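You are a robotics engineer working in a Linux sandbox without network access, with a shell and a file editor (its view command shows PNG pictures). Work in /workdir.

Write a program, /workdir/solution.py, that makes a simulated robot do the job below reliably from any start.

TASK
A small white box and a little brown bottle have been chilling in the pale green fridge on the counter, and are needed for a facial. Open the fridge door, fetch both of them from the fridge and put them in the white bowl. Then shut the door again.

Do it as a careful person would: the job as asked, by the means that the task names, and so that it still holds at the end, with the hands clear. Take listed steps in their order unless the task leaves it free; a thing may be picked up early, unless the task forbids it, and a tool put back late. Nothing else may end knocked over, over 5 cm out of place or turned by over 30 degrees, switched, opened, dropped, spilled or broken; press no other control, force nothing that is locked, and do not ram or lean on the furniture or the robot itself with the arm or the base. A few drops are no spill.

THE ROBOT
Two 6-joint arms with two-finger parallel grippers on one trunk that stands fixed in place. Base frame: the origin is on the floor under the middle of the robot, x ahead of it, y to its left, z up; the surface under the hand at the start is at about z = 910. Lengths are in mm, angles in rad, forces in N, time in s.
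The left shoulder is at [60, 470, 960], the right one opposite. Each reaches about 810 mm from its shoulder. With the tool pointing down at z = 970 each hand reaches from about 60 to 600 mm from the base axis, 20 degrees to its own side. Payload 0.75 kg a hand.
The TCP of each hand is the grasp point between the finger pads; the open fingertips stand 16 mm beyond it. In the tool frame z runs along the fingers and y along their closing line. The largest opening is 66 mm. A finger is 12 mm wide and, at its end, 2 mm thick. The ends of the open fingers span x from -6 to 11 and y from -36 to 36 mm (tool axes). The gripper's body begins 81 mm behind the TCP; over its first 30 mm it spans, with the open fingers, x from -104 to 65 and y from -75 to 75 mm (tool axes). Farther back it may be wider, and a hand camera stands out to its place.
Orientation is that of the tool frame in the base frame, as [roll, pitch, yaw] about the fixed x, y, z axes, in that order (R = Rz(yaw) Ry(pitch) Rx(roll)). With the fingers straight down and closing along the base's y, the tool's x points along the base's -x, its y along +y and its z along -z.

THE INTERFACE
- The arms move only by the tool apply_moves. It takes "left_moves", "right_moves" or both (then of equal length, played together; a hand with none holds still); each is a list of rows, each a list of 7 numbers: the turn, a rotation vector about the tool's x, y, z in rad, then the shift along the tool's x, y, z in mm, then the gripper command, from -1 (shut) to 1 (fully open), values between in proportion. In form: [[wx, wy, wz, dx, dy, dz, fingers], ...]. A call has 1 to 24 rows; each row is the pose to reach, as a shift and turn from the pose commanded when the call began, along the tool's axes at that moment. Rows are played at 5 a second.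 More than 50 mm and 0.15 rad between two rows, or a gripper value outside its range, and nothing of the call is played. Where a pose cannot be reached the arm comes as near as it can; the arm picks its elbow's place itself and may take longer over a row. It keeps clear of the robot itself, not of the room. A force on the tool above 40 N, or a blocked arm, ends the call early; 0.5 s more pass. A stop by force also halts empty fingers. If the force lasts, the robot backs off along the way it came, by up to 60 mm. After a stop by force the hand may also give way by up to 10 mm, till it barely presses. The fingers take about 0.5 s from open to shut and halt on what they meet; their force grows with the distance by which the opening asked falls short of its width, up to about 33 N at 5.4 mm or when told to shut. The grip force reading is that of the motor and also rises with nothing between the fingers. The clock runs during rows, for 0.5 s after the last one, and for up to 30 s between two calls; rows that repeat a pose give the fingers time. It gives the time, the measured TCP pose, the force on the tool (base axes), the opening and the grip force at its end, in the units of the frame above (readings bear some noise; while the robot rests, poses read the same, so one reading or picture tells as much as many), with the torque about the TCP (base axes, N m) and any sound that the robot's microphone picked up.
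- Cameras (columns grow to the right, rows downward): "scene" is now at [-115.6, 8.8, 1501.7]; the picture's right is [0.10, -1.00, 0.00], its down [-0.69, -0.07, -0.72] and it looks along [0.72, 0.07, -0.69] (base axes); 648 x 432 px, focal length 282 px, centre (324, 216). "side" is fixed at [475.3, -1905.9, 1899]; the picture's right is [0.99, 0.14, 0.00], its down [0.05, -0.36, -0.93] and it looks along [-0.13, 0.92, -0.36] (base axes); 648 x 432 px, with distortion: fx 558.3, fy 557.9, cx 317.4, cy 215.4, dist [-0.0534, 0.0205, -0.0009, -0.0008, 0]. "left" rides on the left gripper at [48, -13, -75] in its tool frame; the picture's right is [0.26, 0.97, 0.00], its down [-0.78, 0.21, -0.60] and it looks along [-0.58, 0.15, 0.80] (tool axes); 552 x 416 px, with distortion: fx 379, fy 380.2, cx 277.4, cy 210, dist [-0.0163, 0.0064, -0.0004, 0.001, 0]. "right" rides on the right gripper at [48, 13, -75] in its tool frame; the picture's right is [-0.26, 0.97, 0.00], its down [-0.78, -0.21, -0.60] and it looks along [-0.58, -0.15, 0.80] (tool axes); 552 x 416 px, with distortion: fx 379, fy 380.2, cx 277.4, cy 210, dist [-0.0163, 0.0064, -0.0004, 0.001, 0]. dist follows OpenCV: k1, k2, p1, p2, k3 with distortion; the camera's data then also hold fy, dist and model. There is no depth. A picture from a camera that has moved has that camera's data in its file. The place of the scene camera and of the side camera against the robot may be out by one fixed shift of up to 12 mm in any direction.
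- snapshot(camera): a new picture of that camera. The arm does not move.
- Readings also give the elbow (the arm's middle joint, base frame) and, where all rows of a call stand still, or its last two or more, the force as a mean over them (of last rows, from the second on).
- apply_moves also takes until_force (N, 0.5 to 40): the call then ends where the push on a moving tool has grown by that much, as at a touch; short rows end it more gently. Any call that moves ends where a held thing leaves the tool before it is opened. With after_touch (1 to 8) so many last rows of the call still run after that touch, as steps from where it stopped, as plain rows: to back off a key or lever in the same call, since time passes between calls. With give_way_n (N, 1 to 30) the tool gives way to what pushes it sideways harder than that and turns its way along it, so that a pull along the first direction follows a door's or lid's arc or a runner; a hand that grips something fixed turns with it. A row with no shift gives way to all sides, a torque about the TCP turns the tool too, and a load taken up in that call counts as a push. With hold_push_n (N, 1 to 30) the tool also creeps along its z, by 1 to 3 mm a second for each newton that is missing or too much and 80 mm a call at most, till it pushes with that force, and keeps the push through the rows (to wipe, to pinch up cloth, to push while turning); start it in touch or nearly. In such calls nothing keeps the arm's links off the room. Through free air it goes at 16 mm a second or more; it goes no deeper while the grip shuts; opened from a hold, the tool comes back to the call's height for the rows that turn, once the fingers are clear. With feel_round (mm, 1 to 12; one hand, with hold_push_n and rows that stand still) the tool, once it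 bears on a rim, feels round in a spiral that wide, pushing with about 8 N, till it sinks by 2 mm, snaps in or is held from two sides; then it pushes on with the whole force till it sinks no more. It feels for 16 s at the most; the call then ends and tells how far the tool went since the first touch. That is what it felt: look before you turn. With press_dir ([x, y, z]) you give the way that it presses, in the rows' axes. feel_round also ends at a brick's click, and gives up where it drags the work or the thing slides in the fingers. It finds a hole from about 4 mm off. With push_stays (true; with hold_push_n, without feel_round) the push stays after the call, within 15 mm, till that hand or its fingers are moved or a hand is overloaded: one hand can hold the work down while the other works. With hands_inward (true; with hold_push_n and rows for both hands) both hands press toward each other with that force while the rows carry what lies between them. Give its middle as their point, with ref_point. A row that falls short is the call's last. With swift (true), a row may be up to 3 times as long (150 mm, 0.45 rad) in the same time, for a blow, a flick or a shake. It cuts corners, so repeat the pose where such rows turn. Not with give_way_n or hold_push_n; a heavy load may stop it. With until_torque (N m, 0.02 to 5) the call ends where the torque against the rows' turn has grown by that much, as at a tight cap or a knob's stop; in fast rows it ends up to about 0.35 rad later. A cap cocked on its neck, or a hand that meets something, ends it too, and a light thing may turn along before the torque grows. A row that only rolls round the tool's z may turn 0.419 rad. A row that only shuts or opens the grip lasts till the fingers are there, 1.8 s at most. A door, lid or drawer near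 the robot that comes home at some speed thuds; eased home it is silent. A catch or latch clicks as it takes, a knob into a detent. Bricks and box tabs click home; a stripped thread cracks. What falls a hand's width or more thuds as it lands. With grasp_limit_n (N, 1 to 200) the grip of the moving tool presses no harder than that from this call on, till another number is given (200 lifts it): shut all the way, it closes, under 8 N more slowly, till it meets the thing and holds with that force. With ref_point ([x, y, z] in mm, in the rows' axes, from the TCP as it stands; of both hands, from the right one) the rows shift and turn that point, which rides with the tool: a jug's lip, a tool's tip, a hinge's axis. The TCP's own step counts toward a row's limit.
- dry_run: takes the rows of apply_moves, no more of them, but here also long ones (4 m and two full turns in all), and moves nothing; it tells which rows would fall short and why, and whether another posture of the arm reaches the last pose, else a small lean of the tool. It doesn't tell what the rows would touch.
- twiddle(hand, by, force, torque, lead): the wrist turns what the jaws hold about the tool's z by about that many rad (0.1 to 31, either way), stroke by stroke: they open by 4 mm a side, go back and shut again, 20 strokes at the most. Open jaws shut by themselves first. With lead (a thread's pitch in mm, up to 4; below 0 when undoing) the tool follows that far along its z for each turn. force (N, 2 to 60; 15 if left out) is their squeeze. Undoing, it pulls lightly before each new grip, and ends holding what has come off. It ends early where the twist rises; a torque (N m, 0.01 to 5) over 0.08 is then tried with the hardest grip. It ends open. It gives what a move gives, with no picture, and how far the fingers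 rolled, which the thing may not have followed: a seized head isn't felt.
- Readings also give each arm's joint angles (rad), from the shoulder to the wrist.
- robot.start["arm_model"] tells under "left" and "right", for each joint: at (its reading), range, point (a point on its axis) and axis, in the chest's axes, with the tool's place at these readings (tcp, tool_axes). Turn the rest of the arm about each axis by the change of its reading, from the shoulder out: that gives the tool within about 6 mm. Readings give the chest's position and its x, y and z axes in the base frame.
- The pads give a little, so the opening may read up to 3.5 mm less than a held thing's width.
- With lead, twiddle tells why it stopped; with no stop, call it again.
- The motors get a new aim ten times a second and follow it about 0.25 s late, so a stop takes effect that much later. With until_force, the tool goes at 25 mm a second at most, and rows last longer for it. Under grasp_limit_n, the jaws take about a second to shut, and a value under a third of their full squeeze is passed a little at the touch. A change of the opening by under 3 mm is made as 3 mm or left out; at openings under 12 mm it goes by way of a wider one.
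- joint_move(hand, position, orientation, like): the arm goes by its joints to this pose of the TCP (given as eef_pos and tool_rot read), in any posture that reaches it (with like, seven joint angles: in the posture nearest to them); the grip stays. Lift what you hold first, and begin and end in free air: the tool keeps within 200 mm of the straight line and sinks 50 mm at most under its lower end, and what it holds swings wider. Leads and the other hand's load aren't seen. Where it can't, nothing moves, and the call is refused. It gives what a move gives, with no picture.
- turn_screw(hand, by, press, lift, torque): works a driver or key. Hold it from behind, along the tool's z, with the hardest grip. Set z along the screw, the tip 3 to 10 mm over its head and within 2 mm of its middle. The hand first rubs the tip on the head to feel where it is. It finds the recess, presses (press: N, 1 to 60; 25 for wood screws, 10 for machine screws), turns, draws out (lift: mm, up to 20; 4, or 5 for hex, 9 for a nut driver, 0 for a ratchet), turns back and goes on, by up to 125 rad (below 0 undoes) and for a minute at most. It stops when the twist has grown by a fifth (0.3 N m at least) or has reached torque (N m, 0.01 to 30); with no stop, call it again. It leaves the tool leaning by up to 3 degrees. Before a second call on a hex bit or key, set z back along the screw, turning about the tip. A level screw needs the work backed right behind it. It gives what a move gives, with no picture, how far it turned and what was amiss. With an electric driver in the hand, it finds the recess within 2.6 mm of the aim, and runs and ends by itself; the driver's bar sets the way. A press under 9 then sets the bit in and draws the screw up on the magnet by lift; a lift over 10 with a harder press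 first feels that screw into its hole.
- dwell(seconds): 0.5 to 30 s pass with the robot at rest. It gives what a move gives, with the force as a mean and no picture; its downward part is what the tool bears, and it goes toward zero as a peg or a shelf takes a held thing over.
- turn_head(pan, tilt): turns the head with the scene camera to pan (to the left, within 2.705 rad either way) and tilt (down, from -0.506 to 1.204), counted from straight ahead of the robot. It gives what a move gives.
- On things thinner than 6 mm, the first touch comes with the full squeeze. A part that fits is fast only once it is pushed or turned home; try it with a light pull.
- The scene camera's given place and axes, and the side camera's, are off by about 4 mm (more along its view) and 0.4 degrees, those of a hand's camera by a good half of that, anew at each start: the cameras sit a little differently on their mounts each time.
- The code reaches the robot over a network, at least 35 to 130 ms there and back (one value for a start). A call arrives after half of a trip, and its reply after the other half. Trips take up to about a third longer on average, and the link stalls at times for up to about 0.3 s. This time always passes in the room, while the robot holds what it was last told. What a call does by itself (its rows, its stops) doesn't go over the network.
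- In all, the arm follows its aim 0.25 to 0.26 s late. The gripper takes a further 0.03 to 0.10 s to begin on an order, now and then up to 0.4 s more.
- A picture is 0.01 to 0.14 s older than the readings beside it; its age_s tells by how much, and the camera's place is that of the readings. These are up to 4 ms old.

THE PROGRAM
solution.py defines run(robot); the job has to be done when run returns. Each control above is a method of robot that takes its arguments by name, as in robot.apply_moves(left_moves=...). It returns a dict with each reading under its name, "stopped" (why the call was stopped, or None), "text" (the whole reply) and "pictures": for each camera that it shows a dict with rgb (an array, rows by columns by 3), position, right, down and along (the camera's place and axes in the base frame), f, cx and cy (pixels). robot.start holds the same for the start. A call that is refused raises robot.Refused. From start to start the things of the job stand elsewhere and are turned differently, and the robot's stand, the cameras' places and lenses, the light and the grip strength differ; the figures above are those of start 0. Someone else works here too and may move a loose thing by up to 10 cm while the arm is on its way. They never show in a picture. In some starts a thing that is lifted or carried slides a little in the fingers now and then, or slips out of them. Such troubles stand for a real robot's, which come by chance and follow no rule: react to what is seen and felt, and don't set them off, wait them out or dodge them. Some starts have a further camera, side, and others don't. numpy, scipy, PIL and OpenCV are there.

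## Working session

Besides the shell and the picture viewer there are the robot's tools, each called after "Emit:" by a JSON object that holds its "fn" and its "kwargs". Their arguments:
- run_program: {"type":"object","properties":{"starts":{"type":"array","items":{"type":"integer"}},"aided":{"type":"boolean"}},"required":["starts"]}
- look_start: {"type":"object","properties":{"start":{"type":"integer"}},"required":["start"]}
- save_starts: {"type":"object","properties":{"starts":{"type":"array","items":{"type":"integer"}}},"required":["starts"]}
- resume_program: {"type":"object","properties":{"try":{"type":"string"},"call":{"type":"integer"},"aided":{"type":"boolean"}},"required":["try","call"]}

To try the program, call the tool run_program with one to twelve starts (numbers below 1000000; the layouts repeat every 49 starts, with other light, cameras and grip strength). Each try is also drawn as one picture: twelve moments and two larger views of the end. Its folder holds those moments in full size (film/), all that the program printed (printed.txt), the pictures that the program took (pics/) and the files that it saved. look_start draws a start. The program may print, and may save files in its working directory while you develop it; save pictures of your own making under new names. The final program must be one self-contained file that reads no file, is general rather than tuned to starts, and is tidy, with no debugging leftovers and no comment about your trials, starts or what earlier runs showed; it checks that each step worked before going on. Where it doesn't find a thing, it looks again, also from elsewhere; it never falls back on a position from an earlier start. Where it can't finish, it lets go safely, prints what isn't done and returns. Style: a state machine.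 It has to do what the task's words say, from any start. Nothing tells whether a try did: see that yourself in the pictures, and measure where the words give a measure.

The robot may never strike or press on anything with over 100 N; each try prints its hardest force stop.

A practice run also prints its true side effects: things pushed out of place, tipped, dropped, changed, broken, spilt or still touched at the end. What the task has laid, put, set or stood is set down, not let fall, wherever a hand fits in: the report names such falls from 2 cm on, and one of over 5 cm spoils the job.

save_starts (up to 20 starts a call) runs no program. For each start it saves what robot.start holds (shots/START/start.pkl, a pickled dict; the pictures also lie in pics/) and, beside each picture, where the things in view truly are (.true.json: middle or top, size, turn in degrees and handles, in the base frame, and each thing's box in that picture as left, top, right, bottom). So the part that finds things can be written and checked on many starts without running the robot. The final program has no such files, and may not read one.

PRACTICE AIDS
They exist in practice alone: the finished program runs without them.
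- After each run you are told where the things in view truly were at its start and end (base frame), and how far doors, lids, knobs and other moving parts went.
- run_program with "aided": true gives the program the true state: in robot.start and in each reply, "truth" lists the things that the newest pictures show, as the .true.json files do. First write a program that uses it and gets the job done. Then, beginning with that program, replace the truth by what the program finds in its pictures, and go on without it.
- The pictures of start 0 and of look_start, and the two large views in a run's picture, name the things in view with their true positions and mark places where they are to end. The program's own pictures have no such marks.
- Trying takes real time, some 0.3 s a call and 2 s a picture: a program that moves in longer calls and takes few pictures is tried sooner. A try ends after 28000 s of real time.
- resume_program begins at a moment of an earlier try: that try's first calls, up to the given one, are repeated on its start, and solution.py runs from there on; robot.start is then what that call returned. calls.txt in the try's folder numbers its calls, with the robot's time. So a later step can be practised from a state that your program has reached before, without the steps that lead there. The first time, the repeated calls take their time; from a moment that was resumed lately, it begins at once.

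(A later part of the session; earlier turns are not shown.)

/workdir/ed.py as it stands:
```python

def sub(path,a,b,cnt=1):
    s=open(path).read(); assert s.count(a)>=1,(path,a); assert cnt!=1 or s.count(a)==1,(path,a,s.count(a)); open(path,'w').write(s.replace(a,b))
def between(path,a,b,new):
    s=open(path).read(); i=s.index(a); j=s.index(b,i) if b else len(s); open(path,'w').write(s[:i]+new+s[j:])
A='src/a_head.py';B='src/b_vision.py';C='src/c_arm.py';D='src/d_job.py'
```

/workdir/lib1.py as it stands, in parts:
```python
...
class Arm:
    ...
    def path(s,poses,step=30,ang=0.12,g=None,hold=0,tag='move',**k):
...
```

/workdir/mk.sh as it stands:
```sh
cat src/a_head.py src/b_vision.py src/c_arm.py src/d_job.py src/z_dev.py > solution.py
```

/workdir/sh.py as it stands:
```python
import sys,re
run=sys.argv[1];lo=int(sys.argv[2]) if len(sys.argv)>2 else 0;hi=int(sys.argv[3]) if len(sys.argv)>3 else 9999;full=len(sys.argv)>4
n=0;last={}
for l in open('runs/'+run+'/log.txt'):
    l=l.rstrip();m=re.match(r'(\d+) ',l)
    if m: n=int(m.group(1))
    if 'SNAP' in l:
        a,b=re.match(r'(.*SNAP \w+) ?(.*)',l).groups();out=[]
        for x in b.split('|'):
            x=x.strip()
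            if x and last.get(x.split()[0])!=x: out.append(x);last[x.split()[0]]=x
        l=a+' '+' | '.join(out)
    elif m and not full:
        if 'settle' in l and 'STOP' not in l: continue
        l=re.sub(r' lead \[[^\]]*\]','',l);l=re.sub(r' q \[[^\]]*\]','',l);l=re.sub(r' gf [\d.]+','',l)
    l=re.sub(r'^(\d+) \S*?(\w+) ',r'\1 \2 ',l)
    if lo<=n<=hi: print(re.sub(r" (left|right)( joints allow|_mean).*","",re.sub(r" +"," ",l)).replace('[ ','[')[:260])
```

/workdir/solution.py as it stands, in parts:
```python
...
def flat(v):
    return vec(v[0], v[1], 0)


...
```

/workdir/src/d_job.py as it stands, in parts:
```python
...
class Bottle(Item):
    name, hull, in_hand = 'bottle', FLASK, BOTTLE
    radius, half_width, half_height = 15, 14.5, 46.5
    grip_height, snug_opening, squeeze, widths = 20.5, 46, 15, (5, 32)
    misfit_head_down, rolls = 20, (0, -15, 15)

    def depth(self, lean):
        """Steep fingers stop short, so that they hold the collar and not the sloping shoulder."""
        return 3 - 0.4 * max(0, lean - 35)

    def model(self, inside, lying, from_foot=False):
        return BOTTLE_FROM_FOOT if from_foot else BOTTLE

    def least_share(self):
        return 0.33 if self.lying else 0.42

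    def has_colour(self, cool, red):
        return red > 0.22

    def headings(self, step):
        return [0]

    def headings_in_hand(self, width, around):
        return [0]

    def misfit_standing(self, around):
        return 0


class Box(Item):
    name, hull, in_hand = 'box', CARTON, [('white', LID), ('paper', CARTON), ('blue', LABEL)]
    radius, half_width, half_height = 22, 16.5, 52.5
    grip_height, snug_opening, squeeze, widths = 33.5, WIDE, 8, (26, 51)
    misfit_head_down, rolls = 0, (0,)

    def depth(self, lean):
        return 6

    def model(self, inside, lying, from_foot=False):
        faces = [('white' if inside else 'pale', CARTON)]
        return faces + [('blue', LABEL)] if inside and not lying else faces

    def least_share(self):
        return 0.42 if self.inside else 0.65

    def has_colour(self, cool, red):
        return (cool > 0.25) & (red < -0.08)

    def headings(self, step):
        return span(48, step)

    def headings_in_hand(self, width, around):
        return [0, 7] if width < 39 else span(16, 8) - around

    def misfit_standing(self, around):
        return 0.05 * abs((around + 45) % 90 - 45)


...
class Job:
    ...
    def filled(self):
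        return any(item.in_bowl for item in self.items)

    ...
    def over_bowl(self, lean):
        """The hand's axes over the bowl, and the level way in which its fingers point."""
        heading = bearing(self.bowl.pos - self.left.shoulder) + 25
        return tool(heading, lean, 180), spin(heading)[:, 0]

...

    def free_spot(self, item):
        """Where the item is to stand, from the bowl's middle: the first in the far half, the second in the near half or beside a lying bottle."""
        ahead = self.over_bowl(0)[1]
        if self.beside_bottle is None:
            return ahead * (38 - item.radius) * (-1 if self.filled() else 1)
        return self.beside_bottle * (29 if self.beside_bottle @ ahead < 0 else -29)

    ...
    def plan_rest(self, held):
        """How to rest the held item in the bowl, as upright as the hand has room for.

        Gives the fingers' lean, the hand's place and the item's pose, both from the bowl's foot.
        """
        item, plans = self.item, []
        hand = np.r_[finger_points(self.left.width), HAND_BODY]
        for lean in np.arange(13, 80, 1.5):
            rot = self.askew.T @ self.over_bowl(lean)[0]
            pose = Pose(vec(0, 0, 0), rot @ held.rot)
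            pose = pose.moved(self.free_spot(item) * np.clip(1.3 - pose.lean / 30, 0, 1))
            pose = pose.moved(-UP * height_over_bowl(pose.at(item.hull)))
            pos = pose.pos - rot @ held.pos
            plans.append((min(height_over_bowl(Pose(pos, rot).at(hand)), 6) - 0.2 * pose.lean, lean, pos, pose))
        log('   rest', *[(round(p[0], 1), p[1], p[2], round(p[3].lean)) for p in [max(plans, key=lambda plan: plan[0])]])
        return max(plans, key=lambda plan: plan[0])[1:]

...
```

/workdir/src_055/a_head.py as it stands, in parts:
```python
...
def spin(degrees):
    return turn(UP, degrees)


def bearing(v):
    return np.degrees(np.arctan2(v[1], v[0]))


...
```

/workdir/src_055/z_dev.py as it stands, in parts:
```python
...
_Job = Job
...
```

View /workdir/m.png

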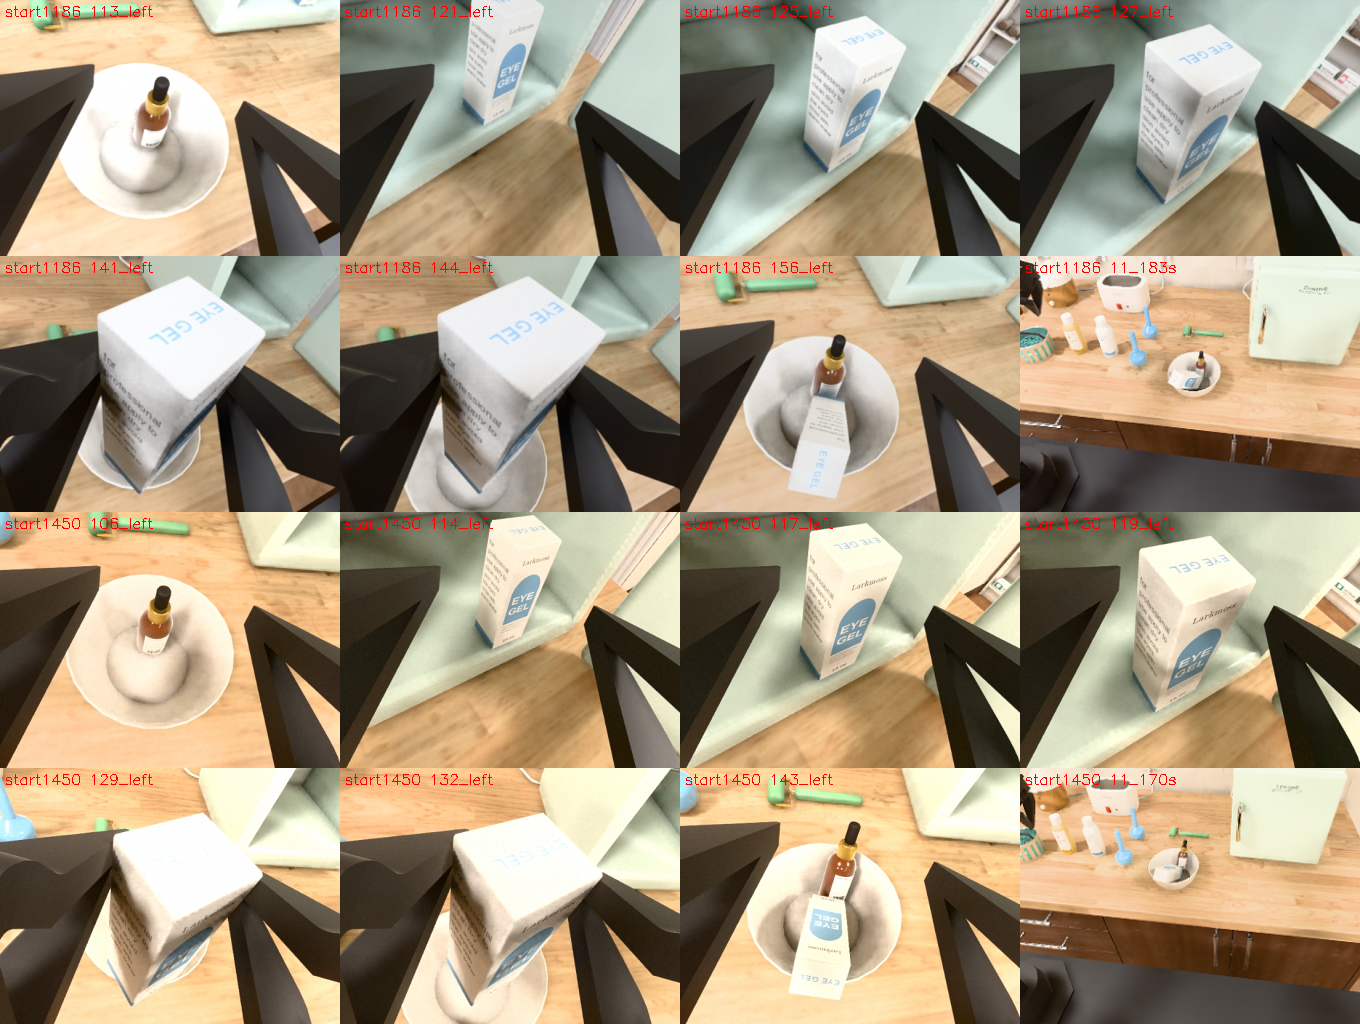

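```bash
cd /workdir && sh mk.sh && sed -n 115,135p runs/056_start1450/calls.txt
```

```text
115 129.4 s apply_moves
116 129.5 s snapshot
117 129.6 s snapshot
118 134.1 s apply_moves
119 135.9 s apply_moves
120 137.3 s apply_moves
121 139.9 s apply_moves
122 142.0 s apply_moves
123 143.2 s apply_moves
124 143.2 s snapshot
125 145.1 s apply_moves
126 145.1 s snapshot
127 145.2 s snapshot
128 146.6 s apply_moves
129 148.1 s apply_moves
130 149.2 s apply_moves
131 149.3 s snapshot
132 151.7 s joint_move
133 152.8 s apply_moves
134 154.9 s apply_moves
135 157.2 s apply_moves
```

Emit:
{"fn": "run_program", "kwargs": {"starts": [1186,1450], "aided": true}}

```text
start 1186: the program ran to its end; ended at 181 s after 149 calls; force stops 0; side effects: none; picture: runs/057_start1186/film.png
truly, at the start (base frame, mm): skincare fridge door middle [463.0, -149.0, 1070.0], turned to 0.0 degrees (shut 0.0, open 115.0); manicure soak bowl middle [345.0, 131.0, 938.0], turned 146.0 degrees; almond oil bottle middle [430.0, 510.0, 979.0], turned -90.0 degrees; coconut oil bottle middle [430.0, 410.0, 979.0], turned -90.0 degrees; cooling globe middle [400.0, 310.0, 972.0], turned 90.0 degrees; teal wax pot middle [400.0, 630.0, 954.0], turned 90.0 degrees; skincare fridge power switch middle [530.0, -289.0, 960.0], turned to -10.0 degrees (shut -10.0, open 10.0); cooling globe middle [520.0, 310.0, 972.0], turned 90.0 degrees; skincare fridge middle [620.0, -150.0, 1065.0], turned -90.0 degrees; massage oil warmer power switch middle [626.0, 455.0, 945.0], turned to -10.0 degrees (shut -10.0, open 10.0); massage oil warmer middle [680.0, 450.0, 965.0], turned -90.0 degrees
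truly, at the end (base frame, mm): skincare fridge door middle [462.0, -148.0, 1070.0], turned to 0.0 degrees (shut 0.0, open 115.0); lavender oil bottle middle [370.0, 122.0, 961.0], turned 82.0 degrees; manicure soak bowl middle [345.0, 131.0, 938.0], turned 146.0 degrees; eye gel box middle [327.0, 138.0, 966.0], turned 109.0 degrees; coconut oil bottle middle [430.0, 410.0, 979.0], turned -90.0 degrees; almond oil bottle middle [430.0, 510.0, 979.0], turned -90.0 degrees; cooling globe middle [400.0, 310.0, 972.0], turned 90.0 degrees; teal wax pot middle [400.0, 630.0, 954.0], turned 90.0 degrees; cooling globe middle [520.0, 310.0, 972.0], turned 90.0 degrees; massage oil warmer power switch middle [626.0, 455.0, 945.0], turned to -10.0 degrees (shut -10.0, open 10.0)
truly, parts that move: skincare fridge door turns from 0 (shut) to 115 (open) degrees: 0 at the start, 0 to 92.6 on the way, 0 at the end; skincare fridge power switch turns from -10 (shut) to 10 (open) degrees: -10 at the start, -10 to -10 on the way, -10 at the end; massage oil warmer power switch turns from -10 (shut) to 10 (open) degrees: -10 at the start, -10 to -10 on the way, -10 at the end; jade roller stone turns from 0 (shut) to 360 (open) degrees: 1.6 at the start, 1.6 to 1.6 on the way, 1.6 at the end
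Both are in the bowl and the door is shut.

start 1450: the program ran to its end; ended at 171 s after 145 calls; force stops 0; side effects: eye gel box was let fall 2 cm into its place; picture: runs/057_start1450/film.png
truly, at the start (base frame, mm): skincare fridge door middle [513.0, -99.0, 1070.0], turned to 0.0 degrees (shut 0.0, open 115.0); manicure soak bowl middle [405.0, 193.0, 938.0], turned -114.0 degrees; coconut oil bottle middle [480.0, 460.0, 979.0], turned -90.0 degrees; almond oil bottle middle [480.0, 560.0, 979.0], turned -90.0 degrees; cooling globe middle [450.0, 360.0, 972.0], turned 90.0 degrees; teal wax pot middle [450.0, 680.0, 954.0], turned 90.0 degrees; cooling globe middle [570.0, 360.0, 972.0], turned 90.0 degrees; skincare fridge power switch middle [580.0, -239.0, 960.0], turned to -10.0 degrees (shut -10.0, open 10.0); massage oil warmer power switch middle [676.0, 505.0, 945.0], turned to -10.0 degrees (shut -10.0, open 10.0); jade roller stone middle [600.0, 245.0, 921.0], turned to 1.6 degrees (shut 0.0, open 360.0); skincare fridge middle [670.0, -100.0, 1065.0], turned -90.0 degrees
truly, at the end (base frame, mm): skincare fridge door middle [509.0, -91.0, 1070.0], turned to 0.0 degrees (shut 0.0, open 115.0); lavender oil bottle middle [451.0, 188.0, 963.0], turned 92.0 degrees; manicure soak bowl middle [409.0, 191.0, 938.0], turned -111.0 degrees; eye gel box middle [378.0, 192.0, 961.0], turned 81.0 degrees; coconut oil bottle middle [480.0, 460.0, 979.0], turned -90.0 degrees; cooling globe middle [450.0, 360.0, 972.0], turned 90.0 degrees; almond oil bottle middle [480.0, 560.0, 979.0], turned -90.0 degrees; teal wax pot middle [450.0, 680.0, 954.0], turned 90.0 degrees; cooling globe middle [570.0, 360.0, 972.0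], turned 90.0 degrees; skincare fridge power switch middle [572.0, -233.0, 960.0], turned to -10.0 degrees (shut -10.0, open 10.0)
truly, parts that move: skincare fridge door turns from 0 (shut) to 115 (open) degrees: 0 at the start, 0 to 95.9 on the way, 0 at the end; skincare fridge power switch turns from -10 (shut) to 10 (open) degrees: -10 at the start, -10 to -10 on the way, -10 at the end; massage oil warmer power switch turns from -10 (shut) to 10 (open) degrees: -10 at the start, -10 to -10 on the way, -10 at the end; jade roller stone turns from 0 (shut) to 360 (open) degrees: 1.6 at the start, 1.6 to 1.6 on the way, 1.6 at the end
Both are in the bowl and the door is shut.
```

```bash
cd /workdir && python3 sh.py 057_start1450 98 128 full | grep -v "see_cab\|see_bowl" | cut -c1-250; echo; python3 sh.py 057_start1186 100 130 full | grep -v "see_cab\|see_bowl" | cut -c1-170
```

```text
98 overview SNAP scene 
 see_in_fridge box [544. -116.8 1010.5] s0.54
== pick
 plan box merit -3.7 -40.0 17.5 0.0 room 5 stretch 597
99 pick l t113 at [472. -56.8 1068.2] err [-1.7 2.6 -8.5] lead [0. 0. 4.] F [-10.5 14.4 2.8] w 65.8 gf 0.0 q [0.98, 0.48, 0.0, 1.31, -1.12, 0.26, -1.96]
100 settle l t114 at [473.2 -60.1 1075.1] err [-0.5 -0.7 -1.6] lead [1.4 -2. 10.8] F [-9.4 16.9 -0.7] w 65.8 gf 0.0 q [0.98, 0.48, 0.0, 1.28, -1.05, 0.27, -2.03]
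101 look SNAP left 
 item [-10.1 -5.6 2.9] [-1.8 -0.1 -0.8] q0.85
102 pick l t116 at [499.9 -91.6 1058.9] err [-0.9 -2. -2.9] lead [1.4 -2. 10.8] F [-11.6 20.5 -1.6] w 65.8 gf 0.1 q [0.97, 0.66, 0.0, 1.04, -0.84, 0.3, -2.26]
103 settle l t116 at [500.9 -90.8 1058.3] err [0.1 -1.2 -3.5] lead [2.1 -0.4 13.1] F [-7.7 14.8 -0.3] w 65.8 gf 0.1 q [0.96, 0.66, 0.0, 1.04, -0.82, 0.3, -2.27]
104 settle l t117 at [501.5 -90.3 1057.7] err [0.7 -0.7 -4.1] lead [2. 0.5 15.8] F [-8.1 13.6 -1.4] w 65.8 gf 0.1 q [0.96, 0.66, 0.0, 1.04, -0.81, 0.3, -2.29]
105 look SNAP left 
 item [-8.8 -4.7 2.9] [-1.6 -0.1 -0.5] q0.79
106 pick l t119 at [523. -107.5 1054.7] err [-0.5 0.4 1.9] lead [2. 0.5 15.8] F [-14.8 25.1 -2.3] w 65.8 gf 0.0 q [0.95, 0.79, 0.0, 0.82, -0.62, 0.36, -2.49]
107 look SNAP left 
 item [-8.3 -4. 3.2] [-1.4 -0.1 -0.1] q0.85
108 pick l t120 at [541.9 -123.3 1046.1] err [0.2 -0.2 0.6] lead [2. 0.5 15.8] F [-16.8 29.5 -2.9] w 65.8 gf 0.1 q [0.94, 0.96, 0.0, 0.53, -0.45, 0.46, -2.67]
109 grip l t122 at [543.7 -123.4 1046.8] err [2. -0.3 1.3] lead [2. 0.5 15.8] F [-6.2 11.2 1.3] w 43.6 gf 5.4 q [0.94, 0.97, 0.0, 0.51, -0.44, 0.47, -2.68]
== lift
110 carry l t124 at [541. -121.7 1065.5] err [1.4 -0.5 -10. ] lead [2. 0.5 15.8] F [-18.3 28.3 -7.4] w 43.6 gf 5.0 q [0.94, 0.99, 0.0, 0.38, -0.36, 0.58, -2.75]
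111 carry l t124 at [532.1 -110.9 1060.8] err [8.2 -3.7 -26.7] lead [2. 0.5 15.8] F [20.5 -31.5 2.5] w 43.6 gf 5.0 q [0.94, 0.86, 0.0, 0.64, -0.45, 0.48, -2.66]
112 carry l t126 at [479.4 -64.1 1096.7] err [8.7 -4.6 -18.8] lead [2. 0.5 15.8] F [13.6 -21.5 1.5] w 43.6 gf 5.7 q [0.97, 0.51, 0.0, 1.16, -0.72, 0.36, -2.38]
== place
113 carry l t127 at [479.2 -63.6 1095.7] err [8.5 -4.1 -19.6] lead [2. 0.5 15.8] F [13.7 -22.5 2.1] w 43.6 gf 5.5 q [0.97, 0.5, 0.0, 1.16, -0.72, 0.36, -2.37]
114 carry l t129 at [331. 197.9 1122.5] err [3.8 -5.4 7.2] lead [2. 0.5 15.8] F [7.2 -11.5 2.7] w 43.6 gf 5.4 q [1.2, -0.35, 0.0, 2.18, -1.36, 0.92, -1.5]
115 overview SNAP scene box [329, 209, 1084] 117.0 2
116 look SNAP left 
 held [-2.1 -0.1 -7.7] [40.9 -2.8 -0.3] q0.75
 rest (np.float64(5.7), np.float64(19.0), array([-8.4, 1.2, 92.9]), 1)
117 carry l t134 at [384.7 189.4 1130.7] err [-1.2 2.2 8.4] lead [2. 0.5 15.8] F [-7.6 9.2 -5.9] w 43.6 gf 5.0 q [1.03, -0.25, 0.0, 2.05, -1.3, 0.76, -1.61]
118 overview SNAP scene box [383, 199, 1093] 117.0 2
119 look SNAP left 
 held [-1.7 1. -5.8] [40.7 -2.8 -0.4] q0.75
 rest (np.float64(5.7), np.float64(19.0), array([-10. , 2.9, 93.2]), 1)
120 carry l t139 at [390.5 185.9 1051.7] err [1.4 -1.6 22.2] lead [2. 0.5 15.8] F [0.2 -2. 10.2] w 43.6 gf 6.0 q [1.01, -0.13, 0.0, 2.23, -1.68, 0.72, -1.13]
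121 settle l t140 at [389.5 187.9 1027.5] err [0.4 0.4 -2. ] lead [0.9 1.8 -1.9] F [0.8 -2.1 6.3] w 41.8 gf 4.7 q [1.01, -0.09, 0.0, 2.27, -1.75, 0.72, -1.03]
122 carry l t141 at [391.5 186.1 1003.6] err [-0.5 -0.7 -0.9] lead [0.9 1.8 -1.9] F [-0.3 -2.3 7.1] w 41.2 gf 7.5 q [1.01, -0.03, 0.0, 2.3, -1.86, 0.74, -0.88]
123 grip l t143 at [391.5 186.5 1003.2] err [-0.5 -0.3 -1.3] lead [0.9 1.8 -1.9] F [-1.7 3.2 -0.7] w 57.2 gf 0.0 q [1.01, -0.03, 0.0, 2.3, -1.86, 0.74, -0.89]
124 place l t145 at [363. 194.6 1028.2] err [3.1 -0.3 -12.7] lead [0.9 1.8 -1.9] F [8.5 -11.4 -1.9] w 57.2 gf 0.1 q [1.09, -0.16, 0.0, 2.32, -1.66, 0.78, -1.09]
125 sight_bowl l t146 at [358.4 197.8 1056.4] err [-0. 2.9 -17.9] lead [0.9 1.8 -1.9] F [-1.6 -1.5 -9.2] w 66.0 gf 0.0 q [1.08, -0.24, 0.0, 2.22, -1.32, 0.77, -1.47]
126 overview SNAP scene bowl [409, 191, 938] -111.0 | bottle [451, 188, 963] 92.0 15 | box [378, 192, 961] 81.0 49
127 look SNAP left 
 spot_bowl [-3.2 -3.6 4.7] [-1.6 -0.1 0. ] q0.78
 marks box 2050
== find_item
128 grip l t148 at [358.8 197.3 1057.8] err [0.4 2.4 -16.5] lead [0.9 1.8 -1.9] F [-1.9 -0.4 -8.2] w 66.0 gf 0.0 q [1.08, -0.24, 0.0, 2.22, -1.32, 0.76, -1.48]

100 overview SNAP scene 
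 see_in_fridge box [492.7 -176.3 1010.5] s0.56
== pick
 plan box merit -6.4 -45.0 15.0 0.0 room 3 stretch 597
101 pick l t119 at [436.5 -91.7 1058.6] err [-2.8 -0.2 -3.6] lead [0. 0. 4.] F [-8.6 14.5 2.2] w 65.9 gf 0.1 q [1.05, 0.51, 0.0, 1.32, -1.47, 0.24, -1.61]
102 settle l t120 at [439.2 -91.6 1059.8] err [-0.1 -0.1 -2.4] lead [2.3 0.2 6.9] F [-9.3 15.4 3. ] w 65.9 gf 0.0 q [1.05, 0.52, 0.0, 1.31, -1.43, 0.24, -1.65]
103 look SNAP left 
 item [20.6 18. -1.2] [-5.3 -2.8 2.1] q0.85
104 pick l t122 at [479.9 -121.7 1050.7] err [0.9 -1.6 -5.2] lead [2.3 0.2 6.9] F [-9.4 18.9 2.5] w 65.9 gf 0.1 q [1.01, 0.7, 0.0, 1.01, -0.95, 0.24, -2.15]
105 settle l t123 at [480.6 -121. 1049.6] err [1.6 -0.9 -6.3] lead [1.5 1.4 11. ] F [-4.8 9.5 0.7] w 65.9 gf 0.0 q [1.0, 0.7, 0.0, 1.01, -0.93, 0.25, -2.18]
106 settle l t124 at [480.6 -120.5 1048.5] err [1.6 -0.4 -7.4] lead [0.3 2.1 16.1] F [-2.4 5.9 -1.1] w 65.9 gf 0.1 q [1.0, 0.7, 0.0, 1.01, -0.91, 0.25, -2.2]
107 look SNAP left 
 item [17.1 17.6 -3.2] [-0.9 1.3 2.5] q0.87
108 pick l t126 at [498.3 -144.2 1048.4] err [0.2 -0.4 2.8] lead [0.3 2.1 16.1] F [-12.5 24.6 0. ] w 65.9 gf 0.1 q [1.0, 0.86, 0.0, 0.74, -0.64, 0.33, -2.48]
109 settle l t127 at [498.6 -144.6 1046.1] err [0.5 -0.8 0.5] lead [0.1 2.4 13.9] F [4. -10.4 4.8] w 65.9 gf 0.0 q [1.0, 0.86, 0.0, 0.74, -0.66, 0.32, -2.46]
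110 look SNAP left 
 item [15.8 16.3 -3.4] [-0.6 1.6 2.2] q0.89
111 pick l t128 at [513.2 -162.3 1036.6] err [-0.5 0.3 -2.3] lead [0.1 2.4 13.9] F [-9.4 22.4 0.6] w 65.9 gf 0.0 q [1.0, 1.08, 0.0, 0.35, -0.42, 0.47, -2.71]
112 grip l t131 at [513.9 -162.6 1035.8] err [0.2 0. -3.1] lead [0.1 2.4 13.9] F [1.9 -5.8 3.5] w 43.5 gf 5.1 q [1.0, 1.09, 0.0, 0.33, -0.41, 0.48, -2.72]
== lift
113 carry l t132 at [512.2 -159.2 1031.9] err [0.5 1.4 -37. ] lead [0.1 2.4 13.9] F [-0.3 -0.1 -8.6] w 42.9 gf 8.8 q [1.0, 1.08, 0.0, 0.34, -0.39, 0.52, -2.74]
114 settle l t133 at [511.5 -158.3 1042.5] err [-0.2 2.3 -26.4] lead [-1.5 3.2 18. ] F [9.4 -18.2 -1.8] w 42.9 gf 8.7 q [1.0, 1.07, 0.0, 0.31, -0.38, 0.55, -2.76]
115 carry l t134 at [500.1 -146.9 1051.9] err [3.2 -1.6 -29. ] lead [-1.5 3.2 18. ] F [17.2 -32.2 1. ] w 42.9 gf 8.4 q [1.0, 0.9, 0.0, 0.62, -0.5, 0.43, -2.63]
116 carry l t136 at [450.7 -94.8 1089.7] err [4.2 -1.6 -19.2] lead [-1.5 3.2 18. ] F [10.6 -21. -1.1] w 42.9 gf 8.8 q [1.03, 0.53, 0.0, 1.16, -0.86, 0.3, -2.24]
== place
117 carry l t136 at [450.4 -94.4 1088.6] err [3.9 -1.2 -16.7] lead [-1.5 3.2 18. ] F [10.9 -21.4 -0.9] w 42.9 gf 9.0 q [1.03, 0.53, 0.0, 1.17, -0.88, 0.3, -2.22]
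118 carry l t139 at [290.8 171.3 1111.6] err [2.4 -2.9 6.3] lead [-1.5 3.2 18. ] F [5.9 -11.6 1.1] w 42.9 gf 9.0 q [1.31, -0.4, 0.0, 2.28, -1.48, 0.82, -1.41]
119 overview SNAP scene box [278, 164, 1096] 109.0 3
120 look SNAP left box [277, 164, 1096] 109.0 3
 held [8.4 -1.8 -9.6] [47.9 -2.1 -1.6] q0.62
 rest (np.float64(5.6), np.float64(20.5), array([-8.2, 2.6, 82.7]), 2)
121 carry l t143 at [333.5 152.8 1110.3] err [-4. 3.4 8.3] lead [-1.5 3.2 18. ] F [-6.5 9.6 -6.3] w 42.9 gf 8.3 q [1.15, -0.29, 0.0, 2.14, -1.33, 0.67, -1.59]
122 overview SNAP scene box [320, 145, 1095] 110.0 3
123 look SNAP left box [321, 145, 1095] 110.0 3
 held [9. -1.3 -8.4] [47.7 -2.1 -1.8] q0.56
 rest (np.float64(5.6), np.float64(20.5), array([-9.2, 3.8, 82.4]), 2)
124 carry l t149 at [338.1 150.1 1026. ] err [-3.2 2. 17.3] lead [-1.5 3.2 18. ] F [0.5 -0.9 6.5] w 42.9 gf 8.3 q [1.14, -0.15, 0.0, 2.32, -1.77, 0.64, -1.04]
125 settle l t150 at [341.2 148.9 1011.3] err [-0.1 0.8 2.6] lead [1. 1.6 4.2] F [1. -1.7 6.6] w 42.9 gf 8.5 q [1.13, -0.11, 0.0, 2.34, -1.85, 0.65, -0.95]
126 settle l t151 at [341.8 148.7 1008.8] err [0.5 0.6 0.1] lead [1.1 1. 2.1] F [0.4 1.3 5.7] w 42.9 gf 8.6 q [1.13, -0.1, 0.0, 2.34, -1.86, 0.65, -0.94]
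127 carry l t152 at [344.6 146.8 986.4] err [0.6 0. 2.7] lead [1.1 1. 2.1] F [0.4 -1.3 7.7] w 42.9 gf 8.8 q [1.12, -0.04, 0.0, 2.36, -1.98, 0.68, -0.78]
128 grip l t154 at [344.7 146.4 986.7] err [0.7 -0.4 3. ] lead [1.1 1. 2.1] F [-0.8 -0.9 2.2] w 59.1 gf 0.0 q [1.12, -0.03, 0.0, 2.36, -1.99, 0.68, -0.77]
129 place l t156 at [316.3 160. 1012.3] err [1.8 -1.1 -8.7] lead [1.1 1. 2.1] F [7.3 -11.4 -2.7] w 59.1 gf 0.2 q [1.2, -0.18, 0.0, 2.39, -1.74, 0.7, -1.03]
130 sight_bowl l t157 at [311.4 163.4 1050.3] err [-1.3 0.8 -14. ] lead [1.1 1. 2.1] F [2. -0.6 -8.9] w 65.9 gf 0.1 q [1.2, -0.28, 0.0, 2.28, -1.35, 0.68, -1.48]
```

```bash
cd /workdir && grep -h "SNAP" runs/057_start1450/log.txt | sed -n '19,22p' | cut -c1-260; cat > x11.py <<'E'

class Job(Job):
    def place(self):
        if self.item.name != 'box':
            return _Job.place(self)
        arm = self.left; old = arm.try_follow
        def snappy(poses, **k):
            r = old(poses, **k)
            if arm.goal[2] < 1060 and np.linalg.norm(flat(arm.goal - self.bowl.pos)) < 70:
                self.robot.snapshot(camera='left'); self.robot.snapshot(camera='scene')
            return r
        arm.try_follow = snappy
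        try:
            return _Job.place(self)
        finally:
            del arm.try_follow
    def shut_door(self):
        return None
E
sh mk.sh; cat x11.py >> solution.py; grep -h "plan box" runs/0[3-5]*/log.txt | awk '{print $5}' | sort -n | uniq -c | tr '\n' ';'; grep -l "plan box merit [-0-9.]* -[345][05].0" runs/0[3-5]*/log.txt | sed 's/.*start//; s#/.*##' | awk '{print $1%49}' | sort -n | uniq -c | tr '\n' ';'
```

```text
85 place.overviews.overview SNAP scene door [358, -219, 1070] 95.9 | bowl [405, 193, 938] -114.0 | fridge [666, -97, 1065] -92.0 | bottle [419, 189, 1044] 95.0 1| box [546, -112, 1010] 88.0 |
86 place.look SNAP left door [358, -219, 1070] 95.9 | bowl [405, 193, 938] -114.0 | fridge [666, -97, 1065] -92.0 | bottle [419, 189, 1043] 95.0 1| box [546, -112, 1010] 88.0 |
93 see_in_bowl.sight_bowl.overview SNAP scene door [358, -219, 1070] 95.9 | bowl [405, 193, 938] -114.0 | fridge [666, -97, 1065] -92.0 | bottle [425, 189, 961] 95.0 | box [546, -112, 1010] 88.0 |
94 see_in_bowl.sight_bowl.look SNAP left door [358, -219, 1070] 95.9 | bowl [405, 193, 938] -114.0 | fridge [666, -97, 1065] -92.0 | bottle [425, 189, 961] 95.0 | box [546, -112, 1010] 88.0 |
      4 -180;      4 -180.0;      1 -75.0;      1 -60;      2 -50;      3 -45;      1 -45.0;      4 -40;      3 -40.0;      2 -30;      3 -25;      5 -25.0;      3 -20;      4 -20.0;      4 -15;     20 -15.0;      9 -10;     13 -10.0;     11 -5;     10 -5.0;      1 0;      5 0.0;      1 5.0;      1 10.0;      1 25.0;      1 30;      1 150.0;      1 160.0;      1 165.0;      2 170.0;      2 175;      2 175.0;      2 10;      1 29;      1 44;
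```

Emit:
{"fn": "run_program", "kwargs": {"starts": [1450,1186], "aided": true}}

```text
start 1450: the program ran to its end; ended at 148 s after 140 calls; force stops 0; side effects: none; picture: runs/058_start1450/film.png
truly, at the start (base frame, mm): skincare fridge door middle [513.0, -99.0, 1070.0], turned to 0.0 degrees (shut 0.0, open 115.0); manicure soak bowl middle [405.0, 193.0, 938.0], turned -114.0 degrees; coconut oil bottle middle [480.0, 460.0, 979.0], turned -90.0 degrees; almond oil bottle middle [480.0, 560.0, 979.0], turned -90.0 degrees; cooling globe middle [450.0, 360.0, 972.0], turned 90.0 degrees; teal wax pot middle [450.0, 680.0, 954.0], turned 90.0 degrees; cooling globe middle [570.0, 360.0, 972.0], turned 90.0 degrees; skincare fridge power switch middle [580.0, -239.0, 960.0], turned to -10.0 degrees (shut -10.0, open 10.0); massage oil warmer power switch middle [676.0, 505.0, 945.0], turned to -10.0 degrees (shut -10.0, open 10.0); jade roller stone middle [600.0, 245.0, 921.0], turned to 1.6 degrees (shut 0.0, open 360.0); skincare fridge middle [670.0, -100.0, 1065.0], turned -90.0 degrees
truly, at the end (base frame, mm): skincare fridge door middle [357.0, -219.0, 1070.0], turned to 96.6 degrees (shut 0.0, open 115.0); lavender oil bottle middle [425.0, 189.0, 960.0], turned 95.0 degrees; manicure soak bowl middle [405.0, 193.0, 938.0], turned -114.0 degrees; eye gel box middle [389.0, 196.0, 966.0], turned 115.0 degrees; cooling globe middle [450.0, 360.0, 972.0], turned 90.0 degrees; coconut oil bottle middle [480.0, 460.0, 979.0], turned -90.0 degrees; skincare fridge power switch middle [570.0, -232.0, 960.0], turned to -10.0 degrees (shut -10.0, open 10.0); cooling globe middle [570.0, 360.0, 972.0], turned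 90.0 degrees; almond oil bottle middle [480.0, 560.0, 979.0], turned -90.0 degrees; jade roller stone middle [600.0, 245.0, 921.0], turned to 1.6 degrees (shut 0.0, open 360.0); jade roller middle [600.0, 183.0, 918.0], turned 180.0 degrees
truly, parts that move: skincare fridge door turns from 0 (shut) to 115 (open) degrees: 0 at the start, 0 to 96.6 on the way, 96.6 at the end; skincare fridge power switch turns from -10 (shut) to 10 (open) degrees: -10 at the start, -10 to -10 on the way, -10 at the end; massage oil warmer power switch turns from -10 (shut) to 10 (open) degrees: -10 at the start, -10 to -10 on the way, -10 at the end; jade roller stone turns from 0 (shut) to 360 (open) degrees: 1.6 at the start, 1.6 to 1.6 on the way, 1.6 at the end

start 1186: the program ran to its end; ended at 158 s after 148 calls; force stops 0; side effects: none; picture: runs/058_start1186/film.png
truly, at the start (base frame, mm): skincare fridge door middle [463.0, -149.0, 1070.0], turned to 0.0 degrees (shut 0.0, open 115.0); manicure soak bowl middle [345.0, 131.0, 938.0], turned 146.0 degrees; almond oil bottle middle [430.0, 510.0, 979.0], turned -90.0 degrees; coconut oil bottle middle [430.0, 410.0, 979.0], turned -90.0 degrees; cooling globe middle [400.0, 310.0, 972.0], turned 90.0 degrees; teal wax pot middle [400.0, 630.0, 954.0], turned 90.0 degrees; skincare fridge power switch middle [530.0, -289.0, 960.0], turned to -10.0 degrees (shut -10.0, open 10.0); cooling globe middle [520.0, 310.0, 972.0], turned 90.0 degrees; skincare fridge middle [620.0, -150.0, 1065.0], turned -90.0 degrees; massage oil warmer power switch middle [626.0, 455.0, 945.0], turned to -10.0 degrees (shut -10.0, open 10.0); massage oil warmer middle [680.0, 450.0, 965.0], turned -90.0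 degrees
truly, at the end (base frame, mm): skincare fridge door middle [315.0, -273.0, 1070.0], turned to 92.7 degrees (shut 0.0, open 115.0); lavender oil bottle middle [363.0, 122.0, 960.0], turned 89.0 degrees; manicure soak bowl middle [345.0, 131.0, 938.0], turned 146.0 degrees; eye gel box middle [327.0, 140.0, 966.0], turned 111.0 degrees; cooling globe middle [400.0, 310.0, 972.0], turned 90.0 degrees; coconut oil bottle middle [430.0, 410.0, 979.0], turned -90.0 degrees; cooling globe middle [520.0, 310.0, 972.0], turned 90.0 degrees; almond oil bottle middle [430.0, 510.0, 979.0], turned -90.0 degrees; jade roller stone middle [550.0, 195.0, 921.0], turned to 1.6 degrees (shut 0.0, open 360.0); jade roller middle [550.0, 133.0, 918.0], turned -180.0 degrees
truly, parts that move: skincare fridge door turns from 0 (shut) to 115 (open) degrees: 0 at the start, 0 to 92.7 on the way, 92.7 at the end; skincare fridge power switch turns from -10 (shut) to 10 (open) degrees: -10 at the start, -10 to -10 on the way, -10 at the end; massage oil warmer power switch turns from -10 (shut) to 10 (open) degrees: -10 at the start, -10 to -10 on the way, -10 at the end; jade roller stone turns from 0 (shut) to 360 (open) degrees: 1.6 at the start, 1.6 to 1.6 on the way, 1.6 at the end
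```

```bash
cd /workdir && cat > /tmp/e.py <<'E'
import sys; sys.path.insert(0,'/workdir')
from ed import *
between(D,"    def free_spot(","        return self.beside_bottle * (29",'''    def free_spot(self, item, yaw):
        """Where the item is to stand, from the bowl's middle: the first in the far half, the second in the near half or beside a lying bottle.

        The box gets a face toward the middle, since a corner would catch on the bottle.
        """
        ahead = self.over_bowl(0)[1]
        if self.beside_bottle is None:
            aslant = (yaw - bearing(ahead) + 45) % 90 - 45
            return spin(aslant) @ ahead * item.off_middle * (-1 if self.filled() else 1)
''')
sub(D,"self.free_spot(item) *","self.free_spot(item, pose.yaw) *")
sub(D,"    radius, half_width, half_height = 15, 14.5, 46.5","    radius, half_width, half_height, off_middle = 15, 14.5, 46.5, 25")
sub(D,"    radius, half_width, half_height = 22, 16.5, 52.5","    radius, half_width, half_height, off_middle = 22, 16.5, 52.5, 17.5")
E
python3 /tmp/e.py && sh mk.sh && python3 -c "import solution" && diff -r src_055 src
```

```text
diff -r src_055/d_job.py src/d_job.py
83c83
<     radius, half_width, half_height = 15, 14.5, 46.5
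---
>     radius, half_width, half_height, off_middle = 15, 14.5, 46.5, 25
112c112
<     radius, half_width, half_height = 22, 16.5, 52.5
---
>     radius, half_width, half_height, off_middle = 22, 16.5, 52.5, 17.5
573,574c573,577
<     def free_spot(self, item):
<         """Where the item is to stand, from the bowl's middle: the first in the far half, the second in the near half or beside a lying bottle."""
---
>     def free_spot(self, item, yaw):
>         """Where the item is to stand, from the bowl's middle: the first in the far half, the second in the near half or beside a lying bottle.
> 
>         The box gets a face toward the middle, since a corner would catch on the bottle.
>         """
577c580,581
<             return ahead * (38 - item.radius) * (-1 if self.filled() else 1)
---
>             aslant = (yaw - bearing(ahead) + 45) % 90 - 45
>             return spin(aslant) @ ahead * item.off_middle * (-1 if self.filled() else 1)
625c629
<             pose = pose.moved(self.free_spot(item) * np.clip(1.3 - pose.lean / 30, 0, 1))
---
>             pose = pose.moved(self.free_spot(item, pose.yaw) * np.clip(1.3 - pose.lean / 30, 0, 1))
```

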